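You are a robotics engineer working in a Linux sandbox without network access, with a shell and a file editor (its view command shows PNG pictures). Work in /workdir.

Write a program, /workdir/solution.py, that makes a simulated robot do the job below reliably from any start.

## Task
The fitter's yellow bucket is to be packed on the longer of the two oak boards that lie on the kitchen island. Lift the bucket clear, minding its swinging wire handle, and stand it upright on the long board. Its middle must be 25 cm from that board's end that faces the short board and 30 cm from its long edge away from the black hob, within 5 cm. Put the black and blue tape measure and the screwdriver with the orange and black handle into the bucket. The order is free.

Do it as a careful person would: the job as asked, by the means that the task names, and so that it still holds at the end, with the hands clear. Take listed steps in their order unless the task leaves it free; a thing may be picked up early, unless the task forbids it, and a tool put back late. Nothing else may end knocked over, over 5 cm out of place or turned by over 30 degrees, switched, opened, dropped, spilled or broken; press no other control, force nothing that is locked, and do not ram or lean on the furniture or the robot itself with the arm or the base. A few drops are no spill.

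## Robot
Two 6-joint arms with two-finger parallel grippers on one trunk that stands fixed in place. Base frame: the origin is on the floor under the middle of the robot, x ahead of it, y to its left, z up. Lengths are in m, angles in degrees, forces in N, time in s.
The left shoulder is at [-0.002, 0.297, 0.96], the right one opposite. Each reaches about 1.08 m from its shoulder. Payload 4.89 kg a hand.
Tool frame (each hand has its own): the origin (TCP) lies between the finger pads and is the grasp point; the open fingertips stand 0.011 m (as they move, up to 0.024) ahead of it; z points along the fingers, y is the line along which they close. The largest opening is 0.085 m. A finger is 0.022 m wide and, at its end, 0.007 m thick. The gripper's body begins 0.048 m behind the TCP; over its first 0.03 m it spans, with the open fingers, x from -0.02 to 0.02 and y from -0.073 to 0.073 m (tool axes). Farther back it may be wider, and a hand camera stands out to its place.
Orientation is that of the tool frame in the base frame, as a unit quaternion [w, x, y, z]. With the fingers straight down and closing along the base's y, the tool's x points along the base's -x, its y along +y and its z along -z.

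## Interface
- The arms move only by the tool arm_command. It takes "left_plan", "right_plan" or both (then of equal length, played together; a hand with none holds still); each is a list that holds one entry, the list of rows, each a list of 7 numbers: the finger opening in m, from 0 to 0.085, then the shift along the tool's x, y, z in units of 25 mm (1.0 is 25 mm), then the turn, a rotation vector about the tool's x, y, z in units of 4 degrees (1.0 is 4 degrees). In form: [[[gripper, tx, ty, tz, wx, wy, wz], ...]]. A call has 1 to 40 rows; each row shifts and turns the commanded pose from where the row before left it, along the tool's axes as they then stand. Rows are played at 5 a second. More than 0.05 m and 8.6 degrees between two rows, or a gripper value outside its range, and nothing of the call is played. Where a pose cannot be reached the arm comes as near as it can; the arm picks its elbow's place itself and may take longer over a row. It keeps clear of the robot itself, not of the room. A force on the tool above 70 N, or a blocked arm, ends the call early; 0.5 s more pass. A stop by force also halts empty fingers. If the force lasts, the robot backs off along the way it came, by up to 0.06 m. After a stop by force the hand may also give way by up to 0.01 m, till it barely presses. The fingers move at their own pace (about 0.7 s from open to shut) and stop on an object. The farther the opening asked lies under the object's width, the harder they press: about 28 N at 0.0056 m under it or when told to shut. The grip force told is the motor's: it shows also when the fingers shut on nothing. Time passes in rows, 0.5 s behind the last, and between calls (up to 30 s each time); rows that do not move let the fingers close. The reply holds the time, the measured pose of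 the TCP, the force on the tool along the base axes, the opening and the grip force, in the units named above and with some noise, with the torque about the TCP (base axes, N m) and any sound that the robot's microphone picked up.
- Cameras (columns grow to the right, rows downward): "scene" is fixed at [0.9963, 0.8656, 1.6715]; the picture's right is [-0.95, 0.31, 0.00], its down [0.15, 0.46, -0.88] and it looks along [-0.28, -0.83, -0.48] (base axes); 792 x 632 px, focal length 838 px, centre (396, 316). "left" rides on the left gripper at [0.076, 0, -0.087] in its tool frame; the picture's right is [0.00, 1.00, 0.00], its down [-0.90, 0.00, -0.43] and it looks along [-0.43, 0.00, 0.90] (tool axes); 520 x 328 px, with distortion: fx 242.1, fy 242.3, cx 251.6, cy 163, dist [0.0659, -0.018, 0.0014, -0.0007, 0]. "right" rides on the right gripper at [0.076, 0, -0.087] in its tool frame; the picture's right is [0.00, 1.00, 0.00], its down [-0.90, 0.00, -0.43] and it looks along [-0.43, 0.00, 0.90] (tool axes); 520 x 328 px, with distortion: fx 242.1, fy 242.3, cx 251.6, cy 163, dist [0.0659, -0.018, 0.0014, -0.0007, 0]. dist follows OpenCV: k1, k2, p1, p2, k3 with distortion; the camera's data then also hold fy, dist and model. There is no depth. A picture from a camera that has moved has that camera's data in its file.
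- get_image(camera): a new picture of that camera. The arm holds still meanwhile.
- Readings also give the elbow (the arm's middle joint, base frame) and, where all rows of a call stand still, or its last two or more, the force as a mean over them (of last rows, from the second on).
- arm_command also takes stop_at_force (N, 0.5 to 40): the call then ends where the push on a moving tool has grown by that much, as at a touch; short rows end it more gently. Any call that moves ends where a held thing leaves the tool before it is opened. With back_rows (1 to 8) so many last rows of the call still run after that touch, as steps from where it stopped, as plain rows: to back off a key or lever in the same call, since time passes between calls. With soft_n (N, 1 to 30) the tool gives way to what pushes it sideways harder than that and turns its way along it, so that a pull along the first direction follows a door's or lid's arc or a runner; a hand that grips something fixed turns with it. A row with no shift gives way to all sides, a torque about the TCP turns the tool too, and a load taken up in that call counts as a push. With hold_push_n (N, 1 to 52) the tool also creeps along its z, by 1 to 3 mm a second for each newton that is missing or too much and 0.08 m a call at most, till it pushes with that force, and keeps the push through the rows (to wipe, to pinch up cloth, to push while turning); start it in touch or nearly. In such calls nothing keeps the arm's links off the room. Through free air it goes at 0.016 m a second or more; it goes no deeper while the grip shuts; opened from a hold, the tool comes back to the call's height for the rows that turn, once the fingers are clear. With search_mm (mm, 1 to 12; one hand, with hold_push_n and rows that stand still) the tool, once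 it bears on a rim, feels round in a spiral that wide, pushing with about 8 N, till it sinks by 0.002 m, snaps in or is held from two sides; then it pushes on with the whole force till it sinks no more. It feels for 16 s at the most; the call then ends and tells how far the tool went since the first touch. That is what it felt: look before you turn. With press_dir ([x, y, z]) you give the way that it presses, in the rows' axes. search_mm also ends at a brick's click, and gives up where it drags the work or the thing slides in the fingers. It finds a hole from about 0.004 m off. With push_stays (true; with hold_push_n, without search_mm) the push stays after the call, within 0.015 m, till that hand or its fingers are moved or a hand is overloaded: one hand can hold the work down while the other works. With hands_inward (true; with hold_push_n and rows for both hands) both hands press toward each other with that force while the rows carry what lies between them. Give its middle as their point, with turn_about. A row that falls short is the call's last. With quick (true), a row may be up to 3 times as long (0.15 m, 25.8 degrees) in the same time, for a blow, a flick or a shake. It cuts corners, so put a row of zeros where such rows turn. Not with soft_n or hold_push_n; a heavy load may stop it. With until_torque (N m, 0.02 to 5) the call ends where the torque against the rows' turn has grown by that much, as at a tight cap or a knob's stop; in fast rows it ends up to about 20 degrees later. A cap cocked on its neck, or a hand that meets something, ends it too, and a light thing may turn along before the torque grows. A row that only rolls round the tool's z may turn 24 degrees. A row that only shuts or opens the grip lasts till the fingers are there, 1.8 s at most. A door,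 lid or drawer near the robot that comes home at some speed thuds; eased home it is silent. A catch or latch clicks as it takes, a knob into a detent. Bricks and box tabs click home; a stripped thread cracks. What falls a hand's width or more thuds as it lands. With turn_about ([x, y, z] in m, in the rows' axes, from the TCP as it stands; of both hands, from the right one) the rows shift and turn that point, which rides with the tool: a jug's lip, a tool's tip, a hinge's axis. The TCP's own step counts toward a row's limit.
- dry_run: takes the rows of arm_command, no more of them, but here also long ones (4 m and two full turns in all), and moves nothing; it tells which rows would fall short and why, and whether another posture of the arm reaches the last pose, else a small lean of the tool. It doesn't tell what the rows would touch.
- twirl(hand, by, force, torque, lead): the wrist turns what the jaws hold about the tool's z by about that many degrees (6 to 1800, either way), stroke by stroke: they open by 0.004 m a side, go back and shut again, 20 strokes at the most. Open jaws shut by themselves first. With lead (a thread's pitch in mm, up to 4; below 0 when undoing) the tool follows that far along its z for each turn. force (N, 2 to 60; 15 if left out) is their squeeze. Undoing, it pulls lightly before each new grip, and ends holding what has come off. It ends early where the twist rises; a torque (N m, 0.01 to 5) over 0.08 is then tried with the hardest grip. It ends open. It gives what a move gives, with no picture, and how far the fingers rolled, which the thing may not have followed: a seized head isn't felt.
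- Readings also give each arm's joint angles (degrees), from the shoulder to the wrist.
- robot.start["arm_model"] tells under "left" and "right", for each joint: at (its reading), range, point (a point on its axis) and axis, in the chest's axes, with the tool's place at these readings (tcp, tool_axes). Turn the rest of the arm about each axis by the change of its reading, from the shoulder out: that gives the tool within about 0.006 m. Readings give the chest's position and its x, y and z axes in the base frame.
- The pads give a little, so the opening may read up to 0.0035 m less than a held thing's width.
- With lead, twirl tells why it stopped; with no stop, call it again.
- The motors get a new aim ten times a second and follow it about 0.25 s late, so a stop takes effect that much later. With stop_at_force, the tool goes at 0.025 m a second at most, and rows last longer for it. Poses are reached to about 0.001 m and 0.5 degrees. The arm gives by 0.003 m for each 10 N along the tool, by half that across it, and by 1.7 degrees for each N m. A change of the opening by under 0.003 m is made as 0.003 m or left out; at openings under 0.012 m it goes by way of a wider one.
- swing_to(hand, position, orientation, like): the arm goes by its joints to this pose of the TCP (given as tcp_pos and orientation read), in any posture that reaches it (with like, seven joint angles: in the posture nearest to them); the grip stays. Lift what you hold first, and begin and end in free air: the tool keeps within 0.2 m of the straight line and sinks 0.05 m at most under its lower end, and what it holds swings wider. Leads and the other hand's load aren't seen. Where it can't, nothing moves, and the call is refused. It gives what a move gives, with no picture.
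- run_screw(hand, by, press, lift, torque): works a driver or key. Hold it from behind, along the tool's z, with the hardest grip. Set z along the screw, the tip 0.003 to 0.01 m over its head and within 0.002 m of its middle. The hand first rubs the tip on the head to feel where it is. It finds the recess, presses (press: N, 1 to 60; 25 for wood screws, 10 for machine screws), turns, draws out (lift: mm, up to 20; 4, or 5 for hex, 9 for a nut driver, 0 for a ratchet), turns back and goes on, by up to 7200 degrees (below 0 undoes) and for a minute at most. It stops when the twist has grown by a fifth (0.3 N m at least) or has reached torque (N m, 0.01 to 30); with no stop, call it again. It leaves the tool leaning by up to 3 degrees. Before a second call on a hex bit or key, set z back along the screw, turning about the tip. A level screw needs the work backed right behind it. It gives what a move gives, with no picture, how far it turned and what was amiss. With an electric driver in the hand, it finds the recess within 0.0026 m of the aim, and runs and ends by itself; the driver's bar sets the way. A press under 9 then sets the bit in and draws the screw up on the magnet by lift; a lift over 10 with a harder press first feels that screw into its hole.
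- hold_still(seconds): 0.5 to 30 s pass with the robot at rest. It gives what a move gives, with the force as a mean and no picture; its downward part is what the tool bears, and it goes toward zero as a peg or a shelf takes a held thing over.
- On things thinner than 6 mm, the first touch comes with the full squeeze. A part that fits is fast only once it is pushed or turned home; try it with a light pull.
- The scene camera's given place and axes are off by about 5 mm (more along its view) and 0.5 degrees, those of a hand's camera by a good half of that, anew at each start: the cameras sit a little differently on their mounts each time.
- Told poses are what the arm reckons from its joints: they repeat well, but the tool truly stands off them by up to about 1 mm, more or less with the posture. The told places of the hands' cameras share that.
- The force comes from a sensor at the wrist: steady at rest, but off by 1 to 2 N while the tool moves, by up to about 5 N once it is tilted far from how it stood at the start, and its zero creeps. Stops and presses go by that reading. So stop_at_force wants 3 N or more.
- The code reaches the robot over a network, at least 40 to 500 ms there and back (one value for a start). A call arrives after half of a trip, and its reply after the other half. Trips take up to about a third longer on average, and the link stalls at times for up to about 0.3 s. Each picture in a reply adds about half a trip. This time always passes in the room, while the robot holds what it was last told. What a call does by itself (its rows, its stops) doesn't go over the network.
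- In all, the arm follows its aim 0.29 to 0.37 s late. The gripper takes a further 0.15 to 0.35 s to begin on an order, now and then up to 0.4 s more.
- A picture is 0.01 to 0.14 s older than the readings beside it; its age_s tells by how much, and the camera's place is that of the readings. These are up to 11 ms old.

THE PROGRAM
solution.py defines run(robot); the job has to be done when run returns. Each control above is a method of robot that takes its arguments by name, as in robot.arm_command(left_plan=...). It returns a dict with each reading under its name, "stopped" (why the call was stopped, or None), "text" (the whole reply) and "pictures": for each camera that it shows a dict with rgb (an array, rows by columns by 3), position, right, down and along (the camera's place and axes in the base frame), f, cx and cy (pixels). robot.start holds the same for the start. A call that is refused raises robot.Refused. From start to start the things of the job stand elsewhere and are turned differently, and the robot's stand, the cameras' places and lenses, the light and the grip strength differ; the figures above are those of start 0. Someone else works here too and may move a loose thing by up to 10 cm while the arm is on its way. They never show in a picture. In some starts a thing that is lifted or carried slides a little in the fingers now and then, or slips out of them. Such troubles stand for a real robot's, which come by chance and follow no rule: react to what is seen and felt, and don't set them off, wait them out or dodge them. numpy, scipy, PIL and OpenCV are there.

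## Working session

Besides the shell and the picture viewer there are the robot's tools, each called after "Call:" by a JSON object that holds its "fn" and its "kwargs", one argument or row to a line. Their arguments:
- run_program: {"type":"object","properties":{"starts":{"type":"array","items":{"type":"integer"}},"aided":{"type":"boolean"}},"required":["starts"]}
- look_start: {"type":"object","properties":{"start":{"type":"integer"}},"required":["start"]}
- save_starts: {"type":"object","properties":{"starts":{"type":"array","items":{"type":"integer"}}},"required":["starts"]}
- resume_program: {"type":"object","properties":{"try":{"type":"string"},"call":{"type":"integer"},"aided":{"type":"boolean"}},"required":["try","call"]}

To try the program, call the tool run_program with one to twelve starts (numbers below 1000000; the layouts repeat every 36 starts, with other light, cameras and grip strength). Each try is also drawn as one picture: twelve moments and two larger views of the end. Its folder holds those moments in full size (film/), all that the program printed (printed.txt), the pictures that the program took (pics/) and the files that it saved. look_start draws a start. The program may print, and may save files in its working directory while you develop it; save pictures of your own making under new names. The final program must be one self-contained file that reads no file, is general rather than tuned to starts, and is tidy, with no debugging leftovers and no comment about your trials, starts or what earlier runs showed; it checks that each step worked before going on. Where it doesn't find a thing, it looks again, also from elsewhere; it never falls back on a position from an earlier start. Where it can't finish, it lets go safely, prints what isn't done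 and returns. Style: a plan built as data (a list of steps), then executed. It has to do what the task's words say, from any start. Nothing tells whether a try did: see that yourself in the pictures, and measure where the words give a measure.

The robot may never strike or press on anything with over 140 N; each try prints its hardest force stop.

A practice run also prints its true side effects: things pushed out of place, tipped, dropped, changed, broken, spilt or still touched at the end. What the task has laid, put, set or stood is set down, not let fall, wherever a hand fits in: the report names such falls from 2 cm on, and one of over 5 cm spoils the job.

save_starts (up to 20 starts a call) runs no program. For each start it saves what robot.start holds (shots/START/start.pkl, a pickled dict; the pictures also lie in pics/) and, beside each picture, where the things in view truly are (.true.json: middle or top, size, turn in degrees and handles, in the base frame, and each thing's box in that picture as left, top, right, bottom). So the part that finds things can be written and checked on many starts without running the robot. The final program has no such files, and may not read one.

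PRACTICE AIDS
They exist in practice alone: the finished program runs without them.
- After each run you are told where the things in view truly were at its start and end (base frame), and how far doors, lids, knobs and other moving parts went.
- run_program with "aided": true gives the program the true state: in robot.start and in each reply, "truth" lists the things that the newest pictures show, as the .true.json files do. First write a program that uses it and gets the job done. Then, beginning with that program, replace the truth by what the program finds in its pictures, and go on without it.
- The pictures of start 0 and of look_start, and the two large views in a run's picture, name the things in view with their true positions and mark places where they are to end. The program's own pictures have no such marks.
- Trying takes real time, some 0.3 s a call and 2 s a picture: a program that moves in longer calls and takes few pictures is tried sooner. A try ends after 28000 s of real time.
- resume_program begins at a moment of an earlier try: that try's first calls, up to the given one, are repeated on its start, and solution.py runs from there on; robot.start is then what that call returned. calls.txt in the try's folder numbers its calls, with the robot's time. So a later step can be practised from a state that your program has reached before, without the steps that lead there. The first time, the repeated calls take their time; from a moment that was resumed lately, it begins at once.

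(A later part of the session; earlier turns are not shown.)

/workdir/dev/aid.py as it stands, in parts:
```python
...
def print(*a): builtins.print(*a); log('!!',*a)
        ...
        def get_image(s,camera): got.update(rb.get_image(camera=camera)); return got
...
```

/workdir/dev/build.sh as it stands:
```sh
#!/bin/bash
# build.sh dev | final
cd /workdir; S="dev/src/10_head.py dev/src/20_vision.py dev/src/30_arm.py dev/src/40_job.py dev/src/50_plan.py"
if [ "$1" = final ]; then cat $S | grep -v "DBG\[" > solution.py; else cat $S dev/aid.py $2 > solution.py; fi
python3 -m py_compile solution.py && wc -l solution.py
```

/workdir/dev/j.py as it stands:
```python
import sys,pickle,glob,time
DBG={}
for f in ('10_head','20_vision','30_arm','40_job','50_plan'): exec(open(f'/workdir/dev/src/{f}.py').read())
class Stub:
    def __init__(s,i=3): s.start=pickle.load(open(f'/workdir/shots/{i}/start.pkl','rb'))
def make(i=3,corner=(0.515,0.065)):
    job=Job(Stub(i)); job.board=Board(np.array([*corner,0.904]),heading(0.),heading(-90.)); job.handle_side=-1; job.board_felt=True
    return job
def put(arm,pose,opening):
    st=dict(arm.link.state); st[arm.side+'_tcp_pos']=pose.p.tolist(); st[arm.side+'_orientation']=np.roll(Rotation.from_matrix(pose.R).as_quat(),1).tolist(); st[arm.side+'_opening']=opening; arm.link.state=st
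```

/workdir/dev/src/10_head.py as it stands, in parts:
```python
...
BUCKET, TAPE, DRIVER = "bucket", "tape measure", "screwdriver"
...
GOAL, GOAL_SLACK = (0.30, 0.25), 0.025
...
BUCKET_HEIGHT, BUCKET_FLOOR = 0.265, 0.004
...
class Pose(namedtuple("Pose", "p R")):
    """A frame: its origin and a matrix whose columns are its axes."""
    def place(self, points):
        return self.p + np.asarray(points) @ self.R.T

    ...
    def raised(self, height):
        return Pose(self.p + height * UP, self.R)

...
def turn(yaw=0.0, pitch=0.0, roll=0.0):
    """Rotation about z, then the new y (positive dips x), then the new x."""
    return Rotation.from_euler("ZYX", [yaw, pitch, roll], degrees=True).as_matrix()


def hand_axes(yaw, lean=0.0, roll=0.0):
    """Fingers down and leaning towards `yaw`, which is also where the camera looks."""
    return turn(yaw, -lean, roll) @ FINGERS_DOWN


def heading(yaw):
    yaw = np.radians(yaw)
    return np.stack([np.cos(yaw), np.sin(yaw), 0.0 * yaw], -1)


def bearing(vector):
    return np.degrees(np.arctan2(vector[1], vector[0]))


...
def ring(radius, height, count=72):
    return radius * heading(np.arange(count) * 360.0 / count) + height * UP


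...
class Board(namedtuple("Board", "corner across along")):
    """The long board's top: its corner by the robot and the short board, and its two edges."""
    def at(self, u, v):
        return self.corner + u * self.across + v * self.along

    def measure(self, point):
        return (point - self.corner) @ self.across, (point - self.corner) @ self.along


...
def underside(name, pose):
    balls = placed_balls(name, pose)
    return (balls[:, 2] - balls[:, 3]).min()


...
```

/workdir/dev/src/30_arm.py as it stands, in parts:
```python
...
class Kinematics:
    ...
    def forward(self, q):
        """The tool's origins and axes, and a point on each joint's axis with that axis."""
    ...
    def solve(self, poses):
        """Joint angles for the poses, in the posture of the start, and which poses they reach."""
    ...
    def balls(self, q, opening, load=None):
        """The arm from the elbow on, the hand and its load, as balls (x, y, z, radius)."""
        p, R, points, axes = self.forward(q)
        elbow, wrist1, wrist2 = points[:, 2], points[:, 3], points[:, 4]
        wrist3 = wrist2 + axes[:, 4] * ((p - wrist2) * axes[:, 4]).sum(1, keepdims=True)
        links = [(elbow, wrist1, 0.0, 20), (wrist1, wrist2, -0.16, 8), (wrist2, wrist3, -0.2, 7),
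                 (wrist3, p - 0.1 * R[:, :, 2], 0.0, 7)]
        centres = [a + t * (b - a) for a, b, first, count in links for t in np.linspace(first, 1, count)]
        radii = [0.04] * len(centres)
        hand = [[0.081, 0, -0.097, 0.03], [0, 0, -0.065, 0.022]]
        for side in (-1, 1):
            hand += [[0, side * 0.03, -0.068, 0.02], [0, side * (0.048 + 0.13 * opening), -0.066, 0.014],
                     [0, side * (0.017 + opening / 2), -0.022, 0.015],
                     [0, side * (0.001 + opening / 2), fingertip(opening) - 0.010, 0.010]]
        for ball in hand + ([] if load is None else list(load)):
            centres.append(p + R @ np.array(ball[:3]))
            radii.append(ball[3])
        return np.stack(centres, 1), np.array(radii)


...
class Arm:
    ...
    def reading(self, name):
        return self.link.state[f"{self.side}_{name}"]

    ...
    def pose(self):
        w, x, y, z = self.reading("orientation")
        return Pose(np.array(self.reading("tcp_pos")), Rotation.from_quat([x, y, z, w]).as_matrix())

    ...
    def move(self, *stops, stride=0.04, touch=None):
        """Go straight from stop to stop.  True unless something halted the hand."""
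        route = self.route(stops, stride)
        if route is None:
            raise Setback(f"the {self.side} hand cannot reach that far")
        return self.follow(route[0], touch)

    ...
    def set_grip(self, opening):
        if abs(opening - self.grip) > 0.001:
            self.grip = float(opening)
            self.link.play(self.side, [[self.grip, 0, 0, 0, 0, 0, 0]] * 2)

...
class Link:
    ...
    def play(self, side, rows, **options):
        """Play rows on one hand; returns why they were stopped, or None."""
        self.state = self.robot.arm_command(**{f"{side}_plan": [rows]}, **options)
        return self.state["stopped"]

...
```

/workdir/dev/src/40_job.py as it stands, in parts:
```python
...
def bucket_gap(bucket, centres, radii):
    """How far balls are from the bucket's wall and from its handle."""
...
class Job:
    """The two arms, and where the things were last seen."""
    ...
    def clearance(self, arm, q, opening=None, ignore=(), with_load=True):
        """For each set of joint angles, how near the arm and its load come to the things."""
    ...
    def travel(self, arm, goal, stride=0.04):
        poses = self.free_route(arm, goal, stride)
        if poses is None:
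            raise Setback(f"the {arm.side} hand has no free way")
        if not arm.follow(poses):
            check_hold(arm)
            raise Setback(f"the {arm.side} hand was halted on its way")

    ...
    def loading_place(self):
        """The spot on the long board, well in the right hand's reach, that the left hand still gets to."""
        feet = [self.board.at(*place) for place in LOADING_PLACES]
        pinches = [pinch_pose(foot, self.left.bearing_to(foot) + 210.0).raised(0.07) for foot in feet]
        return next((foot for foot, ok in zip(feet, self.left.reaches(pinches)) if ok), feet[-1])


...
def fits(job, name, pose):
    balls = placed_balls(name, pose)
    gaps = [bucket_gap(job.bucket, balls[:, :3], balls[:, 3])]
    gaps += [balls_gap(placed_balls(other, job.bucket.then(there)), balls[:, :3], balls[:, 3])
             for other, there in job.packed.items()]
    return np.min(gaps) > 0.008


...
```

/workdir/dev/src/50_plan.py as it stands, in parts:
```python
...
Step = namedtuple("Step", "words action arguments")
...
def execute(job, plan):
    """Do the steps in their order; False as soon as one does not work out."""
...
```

View /workdir/runs/013_start3/film.png

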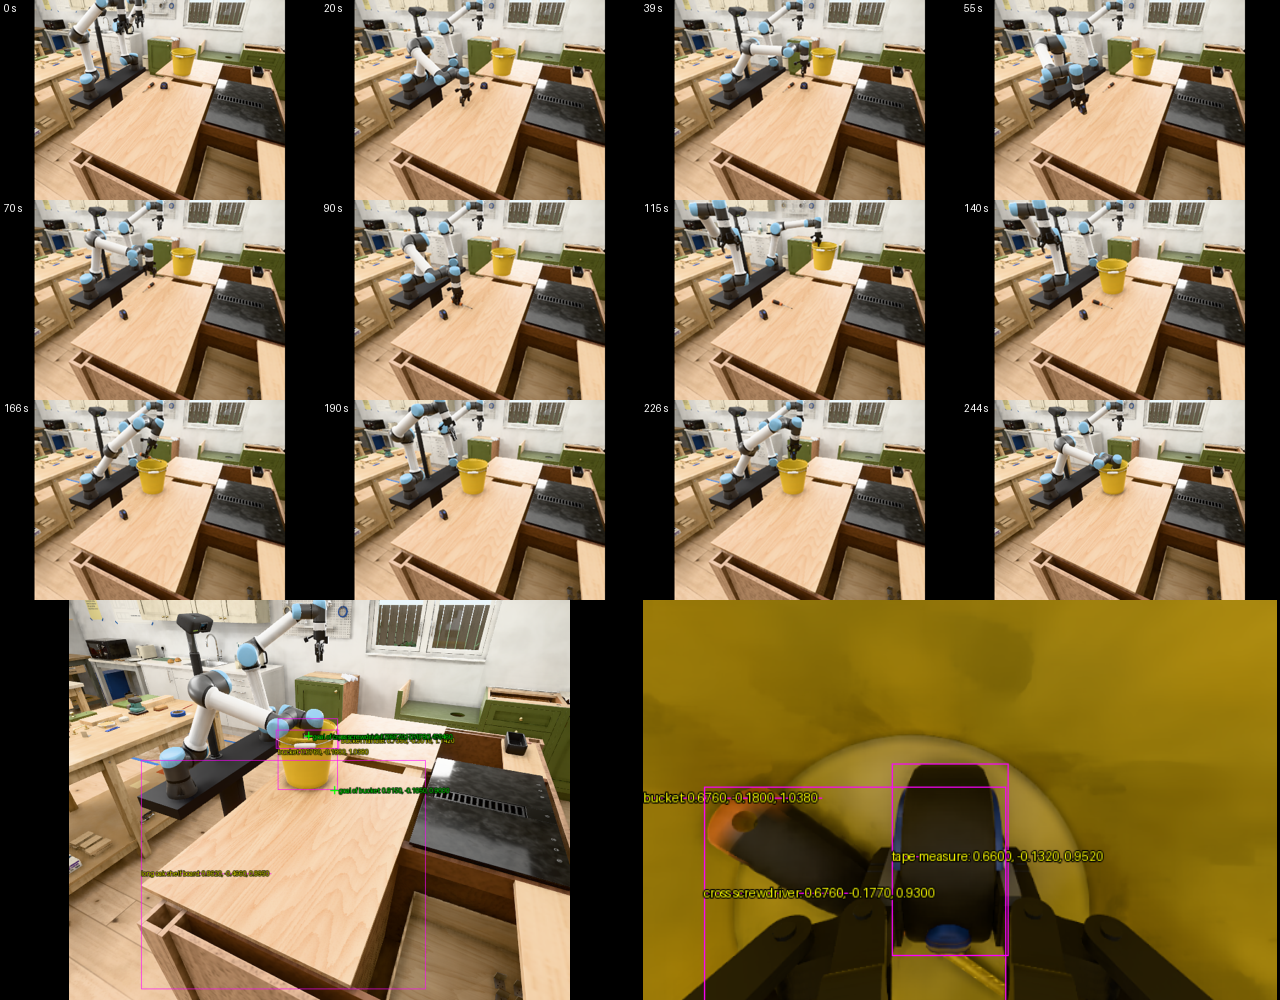

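```bash
cd /workdir && grep -n "143\.\|14[0-9]\.[0-9] s" runs/012_start3/calls.txt; cat > dev/x_gap.py <<'E'

def run(robot):
    job=Job(robot); arm=job.right
    def bucket():
        t=[t for t in robot.get_image(camera='scene')['truth'] if t['name']=='bucket'][0]
        return Pose(np.r_[t['centre'][:2],0.904],turn(t['yaw'])),t
    arm.set_grip(0.02)
    for dx,dy,lean,roll in [(0.04,0.04,0,0),(0.04,0.0,0,0),(0.03,-0.04,0,0),(-0.01,-0.03,0,0),(-0.04,-0.02,0,0),(-0.04,0.04,0,0),(0.0,0.055,0,0),(0.02,0.02,0,10),(0.02,0.0,10,0),(-0.03,0.02,-12,0)]:
        B,t=bucket(); job.bucket=B
        yaw=bearing([dx,dy]); best=None
        for y in yaw+np.array([0,20,-20,40,-40,60,-60]):
            R=turn(0,-lean,roll)@hand_axes(y); top=Pose(B.p+[dx,dy,0.13],R); q,ok=arm.model.solve([top])
            if ok[0] and abs(q[0,5])<2.8: break
        up=Pose(B.p+[dx/2,dy/2,0.30],turn(0,-12)@hand_axes(y))
        try: job.travel(arm,up); arm.move(Pose(B.p+[dx/2,dy/2,0.2],R),top,stride=0.015)
        except Setback as e: builtins.print(dx,dy,e); continue
        def gap(pose):
            q,_=arm.model.solve([pose]); c,r=arm.model.balls(q,0.02); g=bucket_gap(B,c,r)[0]; i=np.argmin(g[:42]); return g[i],i,g[42:].min()
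        while gap(top)[0]>0.024: top=top.raised(-0.001)
        arm.move(top,stride=0.01); out=[]
        for k in range(20):
            top=top.raised(-0.0015)
            if top.p[2]<0.94: break
            arm.link.play('right',[[arm.grip,*(top.R.T@[0,0,-0.0015]/0.025).tolist(),0,0,0]])
            s=arm.link.state; le=[k for k in s if 'leant' in k]
            out.append(round((arm.pose.p[2]-top.p[2])*1e3,1))
            if le or s['stopped'] or np.linalg.norm(arm.pose.p-top.p)>0.003: break
        g=gap(arm.pose); B2,t2=bucket()
        builtins.print((dx,dy,lean,roll),'z',arm.pose.p[2],'gap',round(g[0]*1e3,1),'ball',g[1],'hand',round(g[2]*1e3),le,out[-5:],t['centre'],t2['centre'],t2['tilt'])
        arm.move(arm.pose.raised(0.04),Pose(B.p+[dx/2,dy/2,0.2],R),up,stride=0.015)
E
dev/build.sh dev dev/x_gap.py
```

```text
55:55 143.9 s arm_command
56:56 144.0 s get_image
57:57 149.3 s arm_command
58:58 149.4 s get_image
1434 solution.py
```

Call:
{"fn": "resume_program", "kwargs": {
  "try": "012_start3",
  "call": 56,
  "aided": true
}}

```text
start 3: the program ran to its end; ended at 422 s after 178 calls; force stops 0; side effects: none; picture: runs/014_start3/film.png
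truly, at the start (base frame, m): bucket middle [0.8, 0.34, 1.036], turned 0.0 degrees; long oak board top [0.85, -0.466, 0.904], turned -90.0 degrees; tape measure middle [0.763, -0.119, 0.937], turned 16.0 degrees; cross screwdriver middle [0.623, -0.188, 0.919], turned -94.0 degrees
truly, at the end (base frame, m): bucket middle [0.672, -0.179, 1.036], turned 31.0 degrees; long oak board top [0.85, -0.466, 0.904], turned -90.0 degrees; tape measure middle [0.672, -0.663, 0.937], turned -21.0 degrees; cross screwdriver middle [0.72, -0.471, 0.919], turned -4.0 degrees; bucket handle middle [0.74, -0.293, 1.142], turned to 93.0 degrees (shut 93.0, open -93.0)
truly, parts that move: bucket handle turns from 93 (shut) to -93 (open) degrees: 93 at the start, 93 to 93 on the way, 93 at the end; middle island door turns from 0 (shut) to 100 (open) degrees: 0 at the start, 0 to 0 on the way, 0 at the end
(0.04, 0.04, 0, 0) z 0.982 gap 15.3 ball 20 hand 23 [] [np.float64(0.2), np.float64(0.4), np.float64(-0.2), np.float64(0.2), np.float64(-0.0)] [0.668, -0.179, 1.036] [0.668, -0.179, 1.036] 0
(0.04, 0.0, 0, 0) z 0.9872 gap 20.0 ball 22 hand 36 ['the right forearm leant on something, up to 5 N'] [np.float64(0.4), np.float64(0.2)] [0.668, -0.179, 1.036] [0.669, -0.179, 1.036] 0
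(0.03, -0.04, 0, 0) z 0.9703 gap 3.1 ball 24 hand 27 ['the right forearm leant on something, up to 6 N'] [np.float64(0.3), np.float64(0.7), np.float64(0.4), np.float64(1.3), np.float64(1.3)] [0.669, -0.179, 1.036] [0.669, -0.179, 1.036] 0
(-0.01, -0.03, 0, 0) z 0.967 gap -0.3 ball 25 hand 36 ['the right forearm leant on something, up to 13 N'] [np.float64(0.2), np.float64(-0.1), np.float64(0.3), np.float64(-0.4), np.float64(1.0)] [0.669, -0.179, 1.036] [0.669, -0.179, 1.036] 0
(-0.04, -0.02, 0, 0) z 0.9644 gap -1.8 ball 30 hand 19 ['the right forearm leant on something, up to 16 N'] [np.float64(-0.7), np.float64(-0.1), np.float64(-0.4), np.float64(0.7), np.float64(1.4)] [0.669, -0.179, 1.036] [0.671, -0.179, 1.035] 0
(-0.04, 0.04, 0, 0) z 0.9868 gap 20.0 ball 24 hand 23 ['the right forearm leant on something, up to 7 N'] [np.float64(-0.4), np.float64(0.2), np.float64(-0.1), np.float64(0.3), np.float64(0.3)] [0.671, -0.179, 1.036] [0.671, -0.179, 1.036] 0
(0.0, 0.055, 0, 0) z 0.98 gap 13.3 ball 20 hand 24 ['the right forearm leant on something, up to 6 N'] [np.float64(-0.4), np.float64(-0.2), np.float64(-0.3), np.float64(-0.1), np.float64(-0.0)] [0.671, -0.179, 1.036] [0.671, -0.179, 1.036] 0
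(0.02, 0.02, 0, 10) z 0.9881 gap 15.4 ball 23 hand 21 ['the right forearm leant on something, up to 11 N'] [np.float64(0.6), np.float64(-0.2), np.float64(0.4), np.float64(0.1), np.float64(1.1)] [0.671, -0.179, 1.036] [0.671, -0.179, 1.036] 0
(0.02, 0.0, 10, 0) z 1.0008 gap 10.2 ball 28 hand 11 ['the right forearm leant on something, up to 7 N'] [np.float64(-0.7), np.float64(-0.0), np.float64(-0.1), np.float64(0.3), np.float64(0.3)] [0.672, -0.179, 1.036] [0.672, -0.179, 1.036] 0
(-0.03, 0.02, -12, 0) z 0.9718 gap 19.8 ball 21 hand 23 ['the right forearm leant on something, up to 6 N'] [np.float64(-0.3), np.float64(-0.2)] [0.672, -0.179, 1.036] [0.672, -0.179, 1.036] 0
```

```bash
cd /workdir && cat > dev/t.py <<'E'
exec(open('/workdir/dev/j.py').read())
job=make(); arm=job.right
P=[((0.04,0.04,0,0),0.982),((0.04,0,0,0),0.9872),((0.03,-0.04,0,0),0.9703),((-0.01,-0.03,0,0),0.967),((-0.04,-0.02,0,0),0.9644),((-0.04,0.04,0,0),0.9868),((0,0.055,0,0),0.98),((0.02,0.02,0,10),0.9881),((0.02,0,10,0),1.0008),((-0.03,0.02,-12,0),0.9718)]
B=Pose(np.array([0.67,-0.179,0.904]),turn(31.))
for (dx,dy,lean,roll),z in P:
    pose=Pose(np.r_[B.p[:2]+[dx,dy],z],turn(0,-lean,roll)@hand_axes(0.)); q,ok=arm.model.solve([pose]); p,R,pts,ax=arm.model.forward(q)
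    e,w1,w2=pts[0,2:5]; u=(w2-w1)/np.linalg.norm(w2-w1); f=(e-w1)/np.linalg.norm(e-w1)
    d=lambda c: bucket_gap(B,c,0.0).min()*1e3
    print((dx,dy,lean,roll),'lateral',*['%5.1f'%d((w1+s*u)[None]) for s in (-0.04,-0.02,0,0.02,0.04,0.06,0.09,0.127)],'| along',*['%5.1f'%d((w1+s*f)[None]) for s in (0.02,0.04,0.07)])
E
python3 dev/t.py
```

```text
(0.04, 0.04, 0, 0) lateral  56.6  55.1  59.0  66.7  76.4  85.9  94.5  88.4 | along  61.2  65.3  76.1
(0.04, 0, 0, 0) lateral  77.1  68.0  61.8  60.3  63.4  70.0  82.0  91.6 | along  69.3  78.2  94.1
(0.03, -0.04, 0, 0) lateral  87.6  74.1  63.0  54.8  46.4  43.4  48.5  61.9 | along  73.1  84.1 102.3
(-0.01, -0.03, 0, 0) lateral  88.3  75.3  64.4  56.0  49.1  43.0  40.1  42.5 | along  77.4  91.2 113.4
(-0.04, -0.02, 0, 0) lateral  90.1  77.9  67.4  58.9  52.7  48.1  41.7  38.9 | along  82.4  98.2 122.8
(-0.04, 0.04, 0, 0) lateral  72.8  66.5  62.5  60.5  59.9  59.9  59.9  60.2 | along  74.7  88.9 109.7
(0, 0.055, 0, 0) lateral  54.0  53.2  55.9  60.5  65.2  68.3  68.0  60.7 | along  59.1  66.1  82.6
(0.02, 0.02, 0, 10) lateral  86.2  75.8  67.6  59.5  55.5  55.7  61.7  70.4 | along  77.7  88.2 106.0
(0.02, 0, 10, 0) lateral  80.8  72.2  65.5  58.7  54.8  53.2  53.6  54.3 | along  77.7  90.7 112.2
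(-0.03, 0.02, -12, 0) lateral  69.4  62.6  59.9  61.5  66.2  72.3  80.1  81.0 | along  66.7  75.4  92.0
```

```bash
cd /workdir && python3 - <<'E'
f='dev/src/30_arm.py'; s=open(f).read()
a='''        radii = [0.04] * len(centres)
'''
b='''        radii = [0.04] * len(centres) + [0.061]
        centres.append(wrist1 + 0.12 * (wrist2 - wrist1))
'''
assert a in s; open(f,'w').write(s.replace(a,b))
E
cat > dev/t.py <<'E'
exec(open('/workdir/dev/j.py').read())
for corner in ((0.515,0.065),(0.565,0.065),(0.565,-0.035)):
  job=make(corner=corner); arm=job.right; job.bucket=Pose(job.loading_place(),turn(25.)); print(corner,job.bucket.p, job.board.measure(job.bucket.p))
  for opening in (0.047,0.08):
    C=[(dx,dy,lean,roll,y) for dx in (-0.05,-0.025,0,0.025,0.05) for dy in (-0.05,-0.025,0,0.025,0.05) if np.hypot(dx,dy)<0.06 for lean in (-25,-18,-12,-6,0,6) for roll in (-18,-12,-6,0,6) for y in range(0,360,30)]
    res={}
    for z in np.arange(0.99,0.925,-0.005):
        poses=[Pose(np.r_[job.bucket.p[:2]+c[:2],z],turn(10)@turn(0,-c[2],c[3])@hand_axes(c[4])) for c in C]
        if not poses: break
        q,ok=arm.model.solve(poses); g=job.clearance(arm,q,opening,ignore=('board',))
        C=[c for c,o,x in zip(C,ok,g) if o and x>0.010]
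        for c in C: res[c]=z
    for key in [(0,0),(-0.025,-0.025),(0,-0.05),(-0.05,0),(0.025,-0.025),(0,0.05),(0.05,0)]:
        r=sorted([(z,c) for c,z in res.items() if c[:2]==key])
        print('  ',opening,key,r and round(r[0][0],3),[c[2:] for z,c in r if z==r[0][0]][:5])
E
time python3 dev/t.py
```

```text
(0.515, 0.065) [ 0.665 -0.185  0.904] (np.float64(0.15000000000000002), np.float64(0.25))
   0.047 (0, 0) 0.965 [(-12, -12, 0), (-12, -12, 30), (-12, -12, 60), (-12, -12, 90)]
   0.047 (-0.025, -0.025) 0.97 [(-25, -12, 0), (-25, -12, 30), (-25, -12, 60), (-25, -12, 330), (-18, -18, 30)]
   0.047 (0, -0.05) 0.97 [(-6, 6, 270)]
   0.047 (-0.05, 0) 0.96 [(-25, -12, 30), (-25, -12, 60), (-25, -12, 90), (-25, -12, 120), (-25, -12, 150)]
   0.047 (0.025, -0.025) 0.97 [(-12, -18, 0), (-12, -18, 30), (-12, -18, 300), (-12, -18, 330)]
   0.047 (0, 0.05) 0.96 [(-12, 0, 60)]
   0.047 (0.05, 0) 0.975 [(-6, -12, 0), (0, -18, 0), (0, -18, 30)]
   0.08 (0, 0) 0.965 [(-12, -12, 0), (-12, -12, 30), (-12, -12, 60), (-12, -12, 90)]
   0.08 (-0.025, -0.025) 0.97 [(-25, -12, 0), (-25, -12, 30), (-25, -12, 60), (-25, -12, 330), (-18, -18, 30)]
   0.08 (0, -0.05) 0.97 [(-6, 6, 270)]
   0.08 (-0.05, 0) 0.96 [(-25, -12, 150)]
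   0.08 (0.025, -0.025) 0.97 [(-12, -18, 0), (-12, -18, 300), (-12, -18, 330)]
   0.08 (0, 0.05) 0.98 [(-18, 6, 60), (-12, 6, 60)]
   0.08 (0.05, 0) 0.975 [(-6, -12, 0), (0, -18, 0)]
(0.565, 0.065) [ 0.715 -0.185  0.904] (np.float64(0.15000000000000002), np.float64(0.25))
   0.047 (0, 0) 0.965 [(-12, -12, 0), (-12, -12, 30), (-12, -12, 60), (-12, -12, 90)]
   0.047 (-0.025, -0.025) 0.97 [(-25, -12, 0), (-25, -12, 30), (-25, -12, 60), (-25, -12, 330), (-18, -18, 30)]
   0.047 (0, -0.05) 0.97 [(-6, 6, 270)]
   0.047 (-0.05, 0) 0.96 [(-25, -12, 30), (-25, -12, 60), (-25, -12, 90), (-25, -12, 120), (-25, -12, 150)]
   0.047 (0.025, -0.025) 0.97 [(-12, -18, 0), (-12, -18, 30), (-12, -18, 300), (-12, -18, 330)]
   0.047 (0, 0.05) 0.96 [(-12, 0, 60)]
   0.047 (0.05, 0) 0.975 [(-6, -12, 0), (0, -18, 0), (0, -18, 30)]
   0.08 (0, 0) 0.965 [(-12, -12, 0), (-12, -12, 30), (-12, -12, 60), (-12, -12, 90)]
   0.08 (-0.025, -0.025) 0.97 [(-25, -12, 0), (-25, -12, 30), (-25, -12, 60), (-25, -12, 330), (-18, -18, 30)]
   0.08 (0, -0.05) 0.97 [(-6, 6, 270)]
   0.08 (-0.05, 0) 0.96 [(-25, -12, 150)]
   0.08 (0.025, -0.025) 0.97 [(-12, -18, 0), (-12, -18, 300), (-12, -18, 330)]
   0.08 (0, 0.05) 0.98 [(-18, 6, 60), (-12, 6, 60)]
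   0.08 (0.05, 0) 0.975 [(-6, -12, 0), (0, -18, 0)]
(0.565, -0.035) [ 0.715 -0.195  0.904] (np.float64(0.15000000000000002), np.float64(0.16))
   0.047 (0, 0) 0.97 [(-18, -6, 0), (-18, -6, 30), (-18, -6, 60), (-18, -6, 330), (-12, -12, 0)]
   0.047 (-0.025, -0.025) 0.97 [(-25, -12, 0), (-25, -12, 30), (-25, -12, 60), (-25, -12, 330), (-18, -18, 30)]
   0.047 (0, -0.05) 0.97 [(-6, 6, 270)]
   0.047 (-0.05, 0) 0.96 [(-25, -12, 30), (-25, -12, 60), (-25, -12, 90), (-25, -12, 120), (-25, -12, 150)]
   0.047 (0.025, -0.025) 0.97 [(-12, -18, 0), (-12, -18, 30), (-12, -18, 300), (-12, -18, 330)]
   0.047 (0, 0.05) 0.96 [(-12, 0, 60)]
   0.047 (0.05, 0) 0.975 [(-6, -12, 0), (0, -18, 0), (0, -18, 30)]
   0.08 (0, 0) 0.97 [(-18, -6, 0), (-18, -6, 30), (-18, -6, 60), (-18, -6, 330), (-12, -12, 0)]
   0.08 (-0.025, -0.025) 0.97 [(-25, -12, 0), (-25, -12, 30), (-25, -12, 60), (-25, -12, 330), (-18, -18, 30)]
   0.08 (0, -0.05) 0.97 [(-6, 6, 270)]
   0.08 (-0.05, 0) 0.96 [(-25, -12, 150)]
   0.08 (0.025, -0.025) 0.97 [(-12, -18, 0), (-12, -18, 300), (-12, -18, 330)]
   0.08 (0, 0.05) 0.975 [(-12, 6, 60)]
   0.08 (0.05, 0) 0.975 [(-6, -12, 0), (0, -18, 0)]
real	0m5.106s
user	0m5.150s
sys	0m0.140s
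```

```bash
cd /workdir && cat > dev/t.py <<'E'
exec(open('/workdir/dev/j.py').read())
rng=np.random.default_rng(0)
for corner in ((0.515,0.065),(0.565,-0.035)):
  job=make(corner=corner); arm=job.right; job.bucket=Pose(job.loading_place(),turn(25.)); print(corner,job.bucket.p)
  for opening,z in ((0.047,0.96),(0.047,0.95),(0.047,0.94),(0.08,0.95),(0.08,0.94)):
    lo=np.array([-.06,-.06,-40,-40,0]); hi=np.array([.06,.06,20,20,360]); C=lo+(hi-lo)*rng.random((4000,5)); 
    for it in range(6):
        C=C[np.hypot(C[:,0],C[:,1])<0.06]
        poses=[Pose(np.r_[job.bucket.p[:2]+c[:2],z],turn(10)@turn(0,-c[2],c[3])@hand_axes(c[4])) for c in C]
        q,ok=arm.model.solve(poses); g=np.where(ok,job.clearance(arm,q,opening,ignore=('board',)),-1)
        o=np.argsort(-g)[:60]; best=C[o]; gb=g[o]; qb=q[o]
        C=np.r_[best,np.repeat(best,25,0)+rng.normal(size=(1500,5))*[.008,.008,4,4,15]*0.7**it]
    c,r=arm.model.balls(qb[:1],opening); gg=bucket_gap(job.bucket,c,r)[0]
    print('  ',opening,z,round(gb[0]*1e3,1),best[0].round(3),np.argsort(gg)[:4],np.degrees(qb[0]).round())
E
time python3 dev/t.py
```

```text
(0.515, 0.065) [ 0.665 -0.185  0.904]
   0.047 0.96 17.0 [-3.4000e-02  3.6000e-02 -1.8431e+01 -3.7250e+00  9.8125e+01] [34 35 42 36] [ 14.  32.  73.  86.  92. -94.]
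   0.047 0.95 12.1 [-5.10000e-02  2.50000e-02 -2.17750e+01 -6.82500e+00  1.20394e+02] [20 42 35 34] [  15.   32.   74.   84.   95. -116.]
   0.047 0.94 7.0 [-5.00000e-02  3.10000e-02 -2.13980e+01 -6.44700e+00  1.01495e+02] [34 35 20 42] [ 15.  32.  75.  86.  95. -97.]
   0.08 0.95 11.9 [-4.80000e-02  2.80000e-02 -2.13520e+01 -5.99700e+00  1.26497e+02] [34 35 46 20] [  14.   32.   74.   84.   94. -122.]
   0.08 0.94 7.1 [-5.00000e-02  3.00000e-02 -2.06280e+01 -7.08900e+00  1.20417e+02] [20 35 34 51] [  15.   32.   76.   87.   95. -116.]
(0.565, -0.035) [ 0.715 -0.195  0.904]
   0.047 0.96 17.1 [-3.5000e-02  4.2000e-02 -1.8616e+01 -2.0130e+00  1.0471e+02] [36 35 34 42] [  12.   38.   63.   82.   91. -102.]
   0.047 0.95 12.1 [-4.50000e-02  3.80000e-02 -2.07120e+01 -3.31800e+00  1.09674e+02] [20 42 35 34] [  13.   38.   64.   81.   92. -107.]
   0.047 0.94 7.0 [-5.1000e-02  2.8000e-02 -2.1300e+01 -7.3460e+00  9.9129e+01] [16 35 34 20] [ 13.  38.  66.  82.  96. -96.]
   0.08 0.95 11.9 [-4.80000e-02  2.40000e-02 -2.16590e+01 -6.92000e+00  1.31989e+02] [34 35 20 46] [  13.   38.   64.   80.   96. -129.]
   0.08 0.94 7.0 [-4.40000e-02  3.80000e-02 -1.94910e+01 -5.27700e+00  1.16121e+02] [20 35 34 16] [  13.   38.   66.   84.   94. -113.]
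real	0m8.885s
user	0m8.836s
sys	0m0.152s
```

```bash
cd /workdir && cat > dev/x_gap.py <<'E'

def run(robot):
    job=Job(robot); arm=job.right
    def bucket():
        t=[t for t in robot.get_image(camera='scene')['truth'] if t['name']=='bucket'][0]
        return Pose(np.r_[t['centre'][:2],0.904],turn(t['yaw'])),t
    arm.set_grip(0.047)
    for dx,dy,lean,roll,y in [(-0.045,0.03,-20,-5,110),(-0.045,0,-22,-12,110),(-0.04,-0.02,-22,-14,60),(0,0.05,-12,0,60),(-0.02,0.045,-18,0,90),(-0.06,0.03,-16,-3,140),(-0.03,0.03,-24,-6,90),(0,0,-12,-12,30),(-0.04,0.05,-18,-5,120)]:
        B,t=bucket(); job.bucket=B
        R=turn(10)@turn(0,-lean,roll)@hand_axes(y); top=Pose(B.p+[dx,dy,0.10],R)
        up=Pose(B.p+[0,0,0.30],turn(0,-5)@hand_axes(y+10)); mid=Pose(B.p+[dx,dy,0.19],R)
        try: job.travel(arm,up); arm.move(mid,top,stride=0.015)
        except Setback as e: builtins.print(dx,dy,e); continue
        def gap(pose):
            q,_=arm.model.solve([pose]); c,r=arm.model.balls(q,0.047); g=bucket_gap(B,c,r)[0]; o=np.argsort(g)[:3]; return g[o[0]],o,(g[o]*1e3).round(1)
        while gap(top)[0]>0.016 and top.p[2]>0.945: top=top.raised(-0.001)
        arm.move(top,stride=0.01); out=[]; le=[k for k in arm.link.state if 'leant' in k]
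        for k in range(30):
            top=top.raised(-0.0015)
            if top.p[2]<0.936 or le: break
            arm.link.play('right',[[arm.grip,*(top.R.T@[0,0,-0.0015]/0.025).tolist(),0,0,0]])
            s=arm.link.state; le=[k for k in s if 'leant' in k]
            out.append(round(float(np.linalg.norm(arm.pose.p-top.p))*1e3,1))
            if le or s['stopped'] or np.linalg.norm(arm.pose.p-top.p)>0.004: break
        g=gap(arm.pose); B2,t2=bucket()
        builtins.print((dx,dy,lean,roll),'z',arm.pose.p[2],'gap',g[2],'ball',g[1],le,out[-3:],arm.reading('contact_force'),t['centre'],t2['centre'],t2['tilt'])
        arm.move(arm.pose.raised(0.04),mid,up,stride=0.015)
E
dev/build.sh dev dev/x_gap.py
```

```text
1432 solution.py
```

Call:
{"fn": "resume_program", "kwargs": {
  "try": "012_start3",
  "call": 56,
  "aided": true
}}

```text
start 3: the program ran to its end; ended at 431 s after 198 calls; force stops 0; side effects: none; picture: runs/015_start3/film.png
truly, at the start (base frame, m): bucket middle [0.8, 0.34, 1.036], turned 0.0 degrees; long oak board top [0.85, -0.466, 0.904], turned -90.0 degrees; tape measure middle [0.763, -0.119, 0.937], turned 16.0 degrees; cross screwdriver middle [0.623, -0.188, 0.919], turned -94.0 degrees
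truly, at the end (base frame, m): bucket middle [0.67, -0.176, 1.036], turned 31.0 degrees; long oak board top [0.85, -0.466, 0.904], turned -90.0 degrees; tape measure middle [0.672, -0.663, 0.937], turned -21.0 degrees; cross screwdriver middle [0.72, -0.471, 0.919], turned -4.0 degrees; bucket handle middle [0.738, -0.29, 1.142], turned to 93.0 degrees (shut 93.0, open -93.0)
truly, parts that move: bucket handle turns from 93 (shut) to -93 (open) degrees: 93 at the start, 93 to 93 on the way, 93 at the end
(-0.045, 0.03, -20, -5) z 0.9508 gap [ 8.5  9.9 17.2] ball [42 20 17] ['the right forearm leant on something, up to 6 N'] [0.6, 0.8, 1.3] [-0.2, -1.4, -1.2] [0.668, -0.179, 1.036] [0.668, -0.179, 1.036] 0
(-0.045, 0, -22, -12) z 0.9538 gap [10.9 11.3 14.7] ball [42 20 35] ['the right forearm leant on something, up to 5 N'] [0.6, 0.9, 0.5] [-0.5, -1.6, -1.6] [0.668, -0.179, 1.036] [0.668, -0.179, 1.036] 0
(-0.04, -0.02, -22, -14) z 0.9586 gap [ 5.8  9.4 17.4] ball [42 20 18] ['the right forearm leant on something, up to 4 N'] [0.5, 0.6, 0.6] [-0.5, -1.3, -1.7] [0.668, -0.179, 1.036] [0.668, -0.179, 1.036] 0
(0, 0.05, -12, 0) z 0.9541 gap [ 8.5  8.6 12.7] ball [42 20 36] ['the right forearm leant on something, up to 6 N'] [0.6, 0.5, 0.6] [0.3, -0.5, -0.1] [0.668, -0.179, 1.036] [0.669, -0.179, 1.036] 0
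(-0.02, 0.045, -18, 0) z 0.9497 gap [7.8 8.6 9.9] ball [20 42 35] ['the right forearm leant on something, up to 7 N'] [0.6, 0.8, 1.0] [0.4, -1.1, -0.6] [0.669, -0.179, 1.036] [0.669, -0.179, 1.036] 0
(-0.06, 0.03, -16, -3) z 0.9603 gap [-0.9 11.7 11.9] ball [42 46 20] ['the right forearm leant on something, up to 6 N'] [1.9, 2.0, 2.1] [-0.1, -1.3, -0.7] [0.669, -0.179, 1.036] [0.669, -0.179, 1.036] 0
(-0.03, 0.03, -24, -6) z 0.9582 gap [-3.5 -3.5  1.5] ball [34 35 36] [] [1.9, 2.1, 1.8] [-0.4, -1.3, -1.7] [0.669, -0.179, 1.036] [0.669, -0.179, 1.036] 0
(0, 0, -12, -12) z 0.9597 gap [ 6.8  9.2 17.2] ball [42 20 18] ['the right forearm leant on something, up to 6 N'] [0.9, 1.0, 1.3] [0.3, -0.9, -0.6] [0.669, -0.179, 1.036] [0.67, -0.179, 1.036] 0
(-0.04, 0.05, -18, -5) z 0.9594 gap [-0.9  2.8  4.1] ball [46 36 35] [] [1.0, 1.0, 0.9] [0.2, -2.0, -0.6] [0.67, -0.179, 1.036] [0.67, -0.176, 1.036] 0
```

```bash
cd /workdir && cat > dev/t.py <<'E'
exec(open('/workdir/dev/j.py').read())
from scipy.optimize import least_squares
job=make(); arm=job.right
P=[((0.04,0.04,0,0),0.982,0),((0.04,0,0,0),0.9872,0),((0.03,-0.04,0,0),0.9703,0),((-0.01,-0.03,0,0),0.967,0),((-0.04,-0.02,0,0),0.9644,0),((-0.04,0.04,0,0),0.9868,0),((0,0.055,0,0),0.98,0),((0.02,0.02,0,10),0.9881,0),((0.02,0,10,0),1.0008,0),((-0.03,0.02,-12,0),0.9718,0),
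((-0.045,0.03,-20,-5),.9508,10),((-0.045,0,-22,-12),.9538,10),((-0.04,-0.02,-22,-14),.9586,10),((0,0.05,-12,0),.9541,10),((-0.02,0.045,-18,0),.9497,10),((-0.06,0.03,-16,-3),.9603,10),((0,0,-12,-12),.9597,10)]
B=Pose(np.array([0.669,-0.179,0.904]),turn(31.))
rim=np.concatenate([B.place(ring(r,z,720)) for r,z in ((0.127,0.265),(0.132,0.265),(0.137,0.265),(0.126,0.255))])
F=[]
for (dx,dy,lean,roll),z,t in P:
    pose=Pose(np.r_[B.p[:2]+[dx,dy],z],turn(t)@turn(0,-lean,roll)@hand_axes(0.)); q,ok=arm.model.solve([pose]); p,R,pts,ax=arm.model.forward(q)
    e,w1,w2=pts[0,2:5]; u=(w2-w1)/np.linalg.norm(w2-w1); f=(e-w1); f-=u*(f@u); f/=np.linalg.norm(f)
    F.append((rim-w1)@np.array([u,f,np.cross(u,f)]).T)
def cyl(x,L):
    s0,s1,R=x[:3]; a=np.maximum(s0-L[:,0],L[:,0]-s1); r=np.hypot(L[:,1],L[:,2])-R
    return (np.hypot(np.maximum(a,0),np.maximum(r,0))+np.minimum(np.maximum(a,r),0)).min()
def cap(x,L):
    s0,s1,R=x[:3]; return (np.linalg.norm(L-np.clip(L[:,:1],s0,s1)*[1,0,0],axis=1)-R).min()
def tube(x,L):
    return (np.linalg.norm(L-np.clip(L[:,1:2],x[2],0.4)*[0,1,0]-[x[0],0,0],axis=1)-x[1]).min()
for name,fn,x0 in (('cyl',cyl,[-.04,.045,.058]),('cap',cap,[-.01,.02,.058]),('tube',tube,[0,.058,0]),('cyl+tube',lambda x,L:min(cyl(x,L),tube([0,x[3],0],L)),[-.04,.045,.058,0.05])):
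    r=least_squares(lambda x:[fn(x,L) for L in F],x0,x_scale=0.01,diff_step=None,loss='soft_l1',f_scale=0.002); print(name,r.x.round(4),(r.fun*1e3).round(1))
for L,p in zip(F,P):
    i=np.argmin(np.linalg.norm(L-[0.01,0,0],axis=1)); j=np.argmin(np.hypot(L[:,0],L[:,2])+(L[:,1]<0)); print(p[0],(L[i]*1e3).round(),'tube',(L[j]*1e3).round(), round(np.hypot(L[j,0],L[j,2])*1e3))
E
python3 dev/t.py
```

```text
cyl [-0.024   0.0419  0.0559] [-0.9  4.3 -2.  -0.4  3.7  3.9 -2.9 -0.8 -1.7  4.   0.8  1.9 -2.6 -0.3
  0.7 -4.2 -1.9]
cap [0.0031 0.0155 0.059 ] [-0.5  1.2 -3.8 -0.   5.7  1.2 -3.8  0.4 -0.7  0.9  2.6  3.4 -1.3 -0.2
 -0.1 -3.9 -0.7]
tube [ 0.0032  0.0562 -0.0154] [ 1.3 -0.1 -0.8  0.3  3.8 -1.4 -1.2  0.6 -3.2 -0.4  0.7  1.2  0.5  0.
  0.1 -1.1  0.1]
cyl+tube [-0.0157  0.0389  0.0573  0.0557] [-1.4  2.9 -0.5  0.4  4.5  2.5 -3.7 -1.6 -2.4  2.6  0.4  0.9 -0.1 -0.4
 -0.4 -4.2 -0.4]
(0.04, 0.04, 0, 0) [-12.  -2. -57.] tube [-11.   0. -57.] 58
(0.04, 0, 0, 0) [ 10. -16. -58.] tube [ 21.   1. -63.] 66
(0.03, -0.04, 0, 0) [ 46. -30. -35.] tube [ 66.   0. -46.] 81
(-0.01, -0.03, 0, 0) [ 48. -42. -26.] tube [113.   0. -43.] 121
(-0.04, -0.02, 0, 0) [ 48. -53. -18.] tube [   9. -110.    7.] 12
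(-0.04, 0.04, 0, 0) [ 14. -27. -54.] tube [  -2. -236.    8.] 8
(0, 0.055, 0, 0) [ -2.  -1. -55.] tube [ -0.   0. -56.] 56
(0.02, 0.02, 0, 10) [ 34. -30. -48.] tube [ 59.   0. -58.] 83
(0.02, 0, 10, 0) [ 29. -37. -43.] tube [  -1. -157.    1.] 1
(-0.03, 0.02, -12, 0) [  9. -16. -58.] tube [ 10.   1. -63.] 63
(-0.045, 0.03, -20, -5) [-30.  16. -49.] tube [-13.  35. -55.] 56
(-0.045, 0, -22, -12) [-32.  16. -49.] tube [-14.  36. -55.] 57
(-0.04, -0.02, -22, -14) [-25.   8. -50.] tube [-20.  15. -52.] 56
(0, 0.05, -12, 0) [-32.   9. -46.] tube [-17.  31. -53.] 55
(-0.02, 0.045, -18, 0) [-35.   6. -45.] tube [-17.  36. -53.] 55
(-0.06, 0.03, -16, -3) [ -6.   2. -55.] tube [ -8.   0. -54.] 55
(0, 0, -12, -12) [-27.  10. -49.] tube [-17.  24. -53.] 55
```

```bash
cd /workdir && python3 - <<'E'
f='dev/src/30_arm.py'; s=open(f).read()
a=s.index('        links = [(elbow'); b=s.index('        hand = [[0.081')
s=s[:a]+'''        centres, radii = [], []
        for start, end, beyond, count, radius in ((wrist1, elbow, 0.04, 20, 0.057), (wrist1, wrist2, 0.0, 7, 0.04),
                                                  (wrist2, wrist3, 0.17, 7, 0.04),
                                                  (wrist3, p - 0.1 * R[:, :, 2], 0.0, 7, 0.04)):
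            centres += [start + t * (end - start) for t in np.linspace(-beyond, 1, count)]
            radii += [radius] * count
'''+s[b:]
open(f,'w').write(s)
E
cat > dev/t.py <<'E'
exec(open('/workdir/dev/j.py').read())
rng=np.random.default_rng(0)
for corner in ((0.515,0.065),(0.565,-0.035)):
  job=make(corner=corner); arm=job.right; job.bucket=Pose(job.loading_place(),turn(25.)); print(corner,job.bucket.p)
  for opening,z in ((0.047,0.97),(0.047,0.96)):
   for ang in range(0,360,45):
    off=0.05*heading(ang)[:2]
    lo=np.array([-40,-40,0]); hi=np.array([20,20,360]); C=lo+(hi-lo)*rng.random((1500,3)); 
    for it in range(4):
        poses=[Pose(np.r_[job.bucket.p[:2]+off,z],turn(10)@turn(0,-c[0],c[1])@hand_axes(c[2])) for c in C]
        q,ok=arm.model.solve(poses); g=np.where(ok,job.clearance(arm,q,opening,ignore=('board',)),-1)
        o=np.argsort(-g)[:30]; best=C[o]; gb=g[o]; qb=q[o]
        C=np.r_[best,np.repeat(best,15,0)+rng.normal(size=(450,3))*[4,4,15]*0.7**it]
    c,r=arm.model.balls(qb[:1],opening); gg=bucket_gap(job.bucket,c,r)[0]
    print('  ',z,ang,round(gb[0]*1e3,1),best[0].round(),np.argsort(gg)[:4])
E
time python3 dev/t.py
```

```text
(0.515, 0.065) [ 0.665 -0.185  0.904]
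   0.97 0 6.0 [ -6. -14. 348.] [35  3  0  2]
   0.97 45 9.5 [-6. -4. 29.] [ 2  3  0 36]
   0.97 90 14.7 [-13.   0.  65.] [36 35  2  3]
   0.97 135 18.3 [-20.  -3.  86.] [ 2  3 35 49]
   0.97 180 16.3 [-25. -10. 114.] [ 3  2 34 33]
   0.97 225 20.8 [-18.   9. 239.] [ 0 23 24 35]
   0.97 270 17.7 [-11.   4. 275.] [ 0 23 36 37]
   0.97 315 10.0 [ -5.   6. 299.] [ 0 23 36 37]
   0.96 0 -0.3 [ -7. -14.  33.] [ 3 35  4  0]
   0.96 45 3.5 [-8. -4. 52.] [ 3  0 44 35]
   0.96 90 8.3 [-14.  -1.  66.] [ 3 35  2 36]
   0.96 135 10.9 [-21.  -3. 103.] [ 3 33 34  2]
   0.96 180 8.5 [-27. -11.  33.] [ 3 33 34  2]
   0.96 225 11.3 [-21.   9. 240.] [23  0 34 33]
   0.96 270 9.7 [-14.   4. 284.] [23 35  0 36]
   0.96 315 3.2 [ -7.   6. 308.] [ 0 35 23 36]
(0.565, -0.035) [ 0.715 -0.195  0.904]
   0.97 0 4.2 [ -8. -11. 370.] [ 3  4 35 36]
   0.97 45 7.6 [-8. -4. 29.] [ 3 36  4 37]
   0.97 90 12.7 [-14.   1.  57.] [ 3 35 36  4]
   0.97 135 15.7 [-21.  -2.  95.] [ 3 35  4 33]
   0.97 180 15.8 [-18.  17. 202.] [23  0 24 22]
   0.97 225 21.1 [-18.   9. 234.] [23  0 35 48]
   0.97 270 17.9 [-11.   4. 274.] [36 23  0 37]
   0.97 315 10.5 [ -5.   6. 295.] [ 0 23 36 48]
   0.96 0 -2.9 [-10. -10. 336.] [ 0 35  4  3]
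   0.96 45 0.9 [-10.  -3.  33.] [ 4 35  3 36]
   0.96 90 5.5 [-15.  -1.  65.] [ 4 35  3 36]
   0.96 135 7.9 [-20.  -5. 105.] [ 4  3 34 33]
   0.96 180 6.2 [-17.  16. 207.] [23  0 24 22]
   0.96 225 11.6 [-21.   9. 248.] [23  0 34 33]
   0.96 270 9.9 [-14.   4. 294.] [ 0 23 35 44]
   0.96 315 3.4 [ -7.   6. 308.] [23 35  0 36]
real	0m7.612s
user	0m7.729s
sys	0m0.084s
```

```bash
cd /workdir && cat > dev/x_fall.py <<'E'

def resting_poses(job, name, held):
    middle, found = job.bucket.p, []
    roll = np.degrees(np.arctan2(held.R[2, 1], held.R[2, 2]))
    if name == DRIVER:
        for yaw, pitch, side in product(range(0, 360, 15), (32,), (-14, -7, 0, 7, 14)):
            found.append((Pose(middle, turn(yaw, pitch, roll + side)), 0.0))
    else:
        for where, out, yaw, pitch in product(range(0, 360, 15), (0.03, 0.04, 0.05), range(0, 360, 15), (0,)):
            found.append((Pose(middle + out * heading(where), turn(yaw, pitch, 90 * round(roll / 90))), 0))
    found = [(pose.raised(middle[2] + BUCKET_FLOOR - underside(name, pose)), settle) for pose, settle in found]
    return [(pose.raised(0.03 if name==TAPE else 0), settle) for pose, settle in found if name == DRIVER or fits(job, name, pose)]
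def run(robot):
    job=Job(robot); job.board=Board(np.array([0.515,0.065,0.904]),heading(0.),heading(-90.)); job.board_felt=True
    job.bucket=Pose(np.array([0.668,-0.179,0.904]),turn(31.)); job.handle_side=-1
    job.tools={TAPE:Pose(np.array([0.672,-0.663,0.9375]),turn(-21.)),DRIVER:Pose(np.array([0.72,-0.471,0.919]),turn(-4.))}
    execute(job,[Step('d',pack,(DRIVER,)),Step('t',pack,(TAPE,)),Step('b',carry_bucket,(job.board.at(*GOAL),)),Step('p',park_hands,())])
E
dev/build.sh dev dev/x_fall.py
```

```text
1423 solution.py
```

Call:
{"fn": "resume_program", "kwargs": {
  "try": "012_start3",
  "call": 56,
  "aided": true
}}

```text
start 3: the program ran to its end; ended at 159 s after 6 calls; force stops 0; side effects: bench screwdriver is still touched; picture: runs/016_start3/film.png
truly, at the start (base frame, m): bucket middle [0.8, 0.34, 1.036], turned 0.0 degrees; long oak board top [0.85, -0.466, 0.904], turned -90.0 degrees; tape measure middle [0.763, -0.119, 0.937], turned 16.0 degrees; cross screwdriver middle [0.623, -0.188, 0.919], turned -94.0 degrees
truly, at the end (base frame, m): bucket middle [0.668, -0.179, 1.036], turned 31.0 degrees; long oak board top [0.85, -0.466, 0.904], turned -90.0 degrees; tape measure middle [0.672, -0.663, 0.937], turned -21.0 degrees; cross screwdriver middle [0.72, -0.471, 0.969], turned -4.0 degrees; long oak shelf board middle [0.862, -0.466, 0.895], turned -90.0 degrees; bucket handle middle [0.738, -0.292, 1.142], turned to 93.0 degrees (shut 93.0, open -93.0)
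truly, parts that move: bucket handle turns from 93 (shut) to -93 (open) degrees: 93 at the start, 93 to 93 on the way, 93 at the end
Could not d: the hand finds no way into the bucket with the screwdriver.
```

```bash
cd /workdir && cat >> dev/x_fall.py <<'E'
_pu=pick_up
def pick_up(job,name,lean): return _pu(job,name,15.0 if name==DRIVER else lean)
E
dev/build.sh dev dev/x_fall.py
```

```text
1425 solution.py
```

Call:
{"fn": "resume_program", "kwargs": {
  "try": "012_start3",
  "call": 56,
  "aided": true
}}

```text
start 3: the program ran to its end; ended at 285 s after 48 calls; force stops 0; side effects: bench screwdriver was dropped, not set down; tape measure was let fall 3 cm into its place; cross screwdriver was let fall 5 cm into its place; picture: runs/017_start3/film.png
truly, at the start (base frame, m): bucket middle [0.8, 0.34, 1.036], turned 0.0 degrees; long oak board top [0.85, -0.466, 0.904], turned -90.0 degrees; tape measure middle [0.763, -0.119, 0.937], turned 16.0 degrees; cross screwdriver middle [0.623, -0.188, 0.919], turned -94.0 degrees
truly, at the end (base frame, m): bucket middle [0.816, -0.192, 1.036], turned 25.0 degrees; long oak board top [0.85, -0.466, 0.904], turned -90.0 degrees
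truly, parts that move: bucket handle turns from 93 (shut) to -93 (open) degrees: 93 at the start, 93 to 93 on the way, 93 at the end
```

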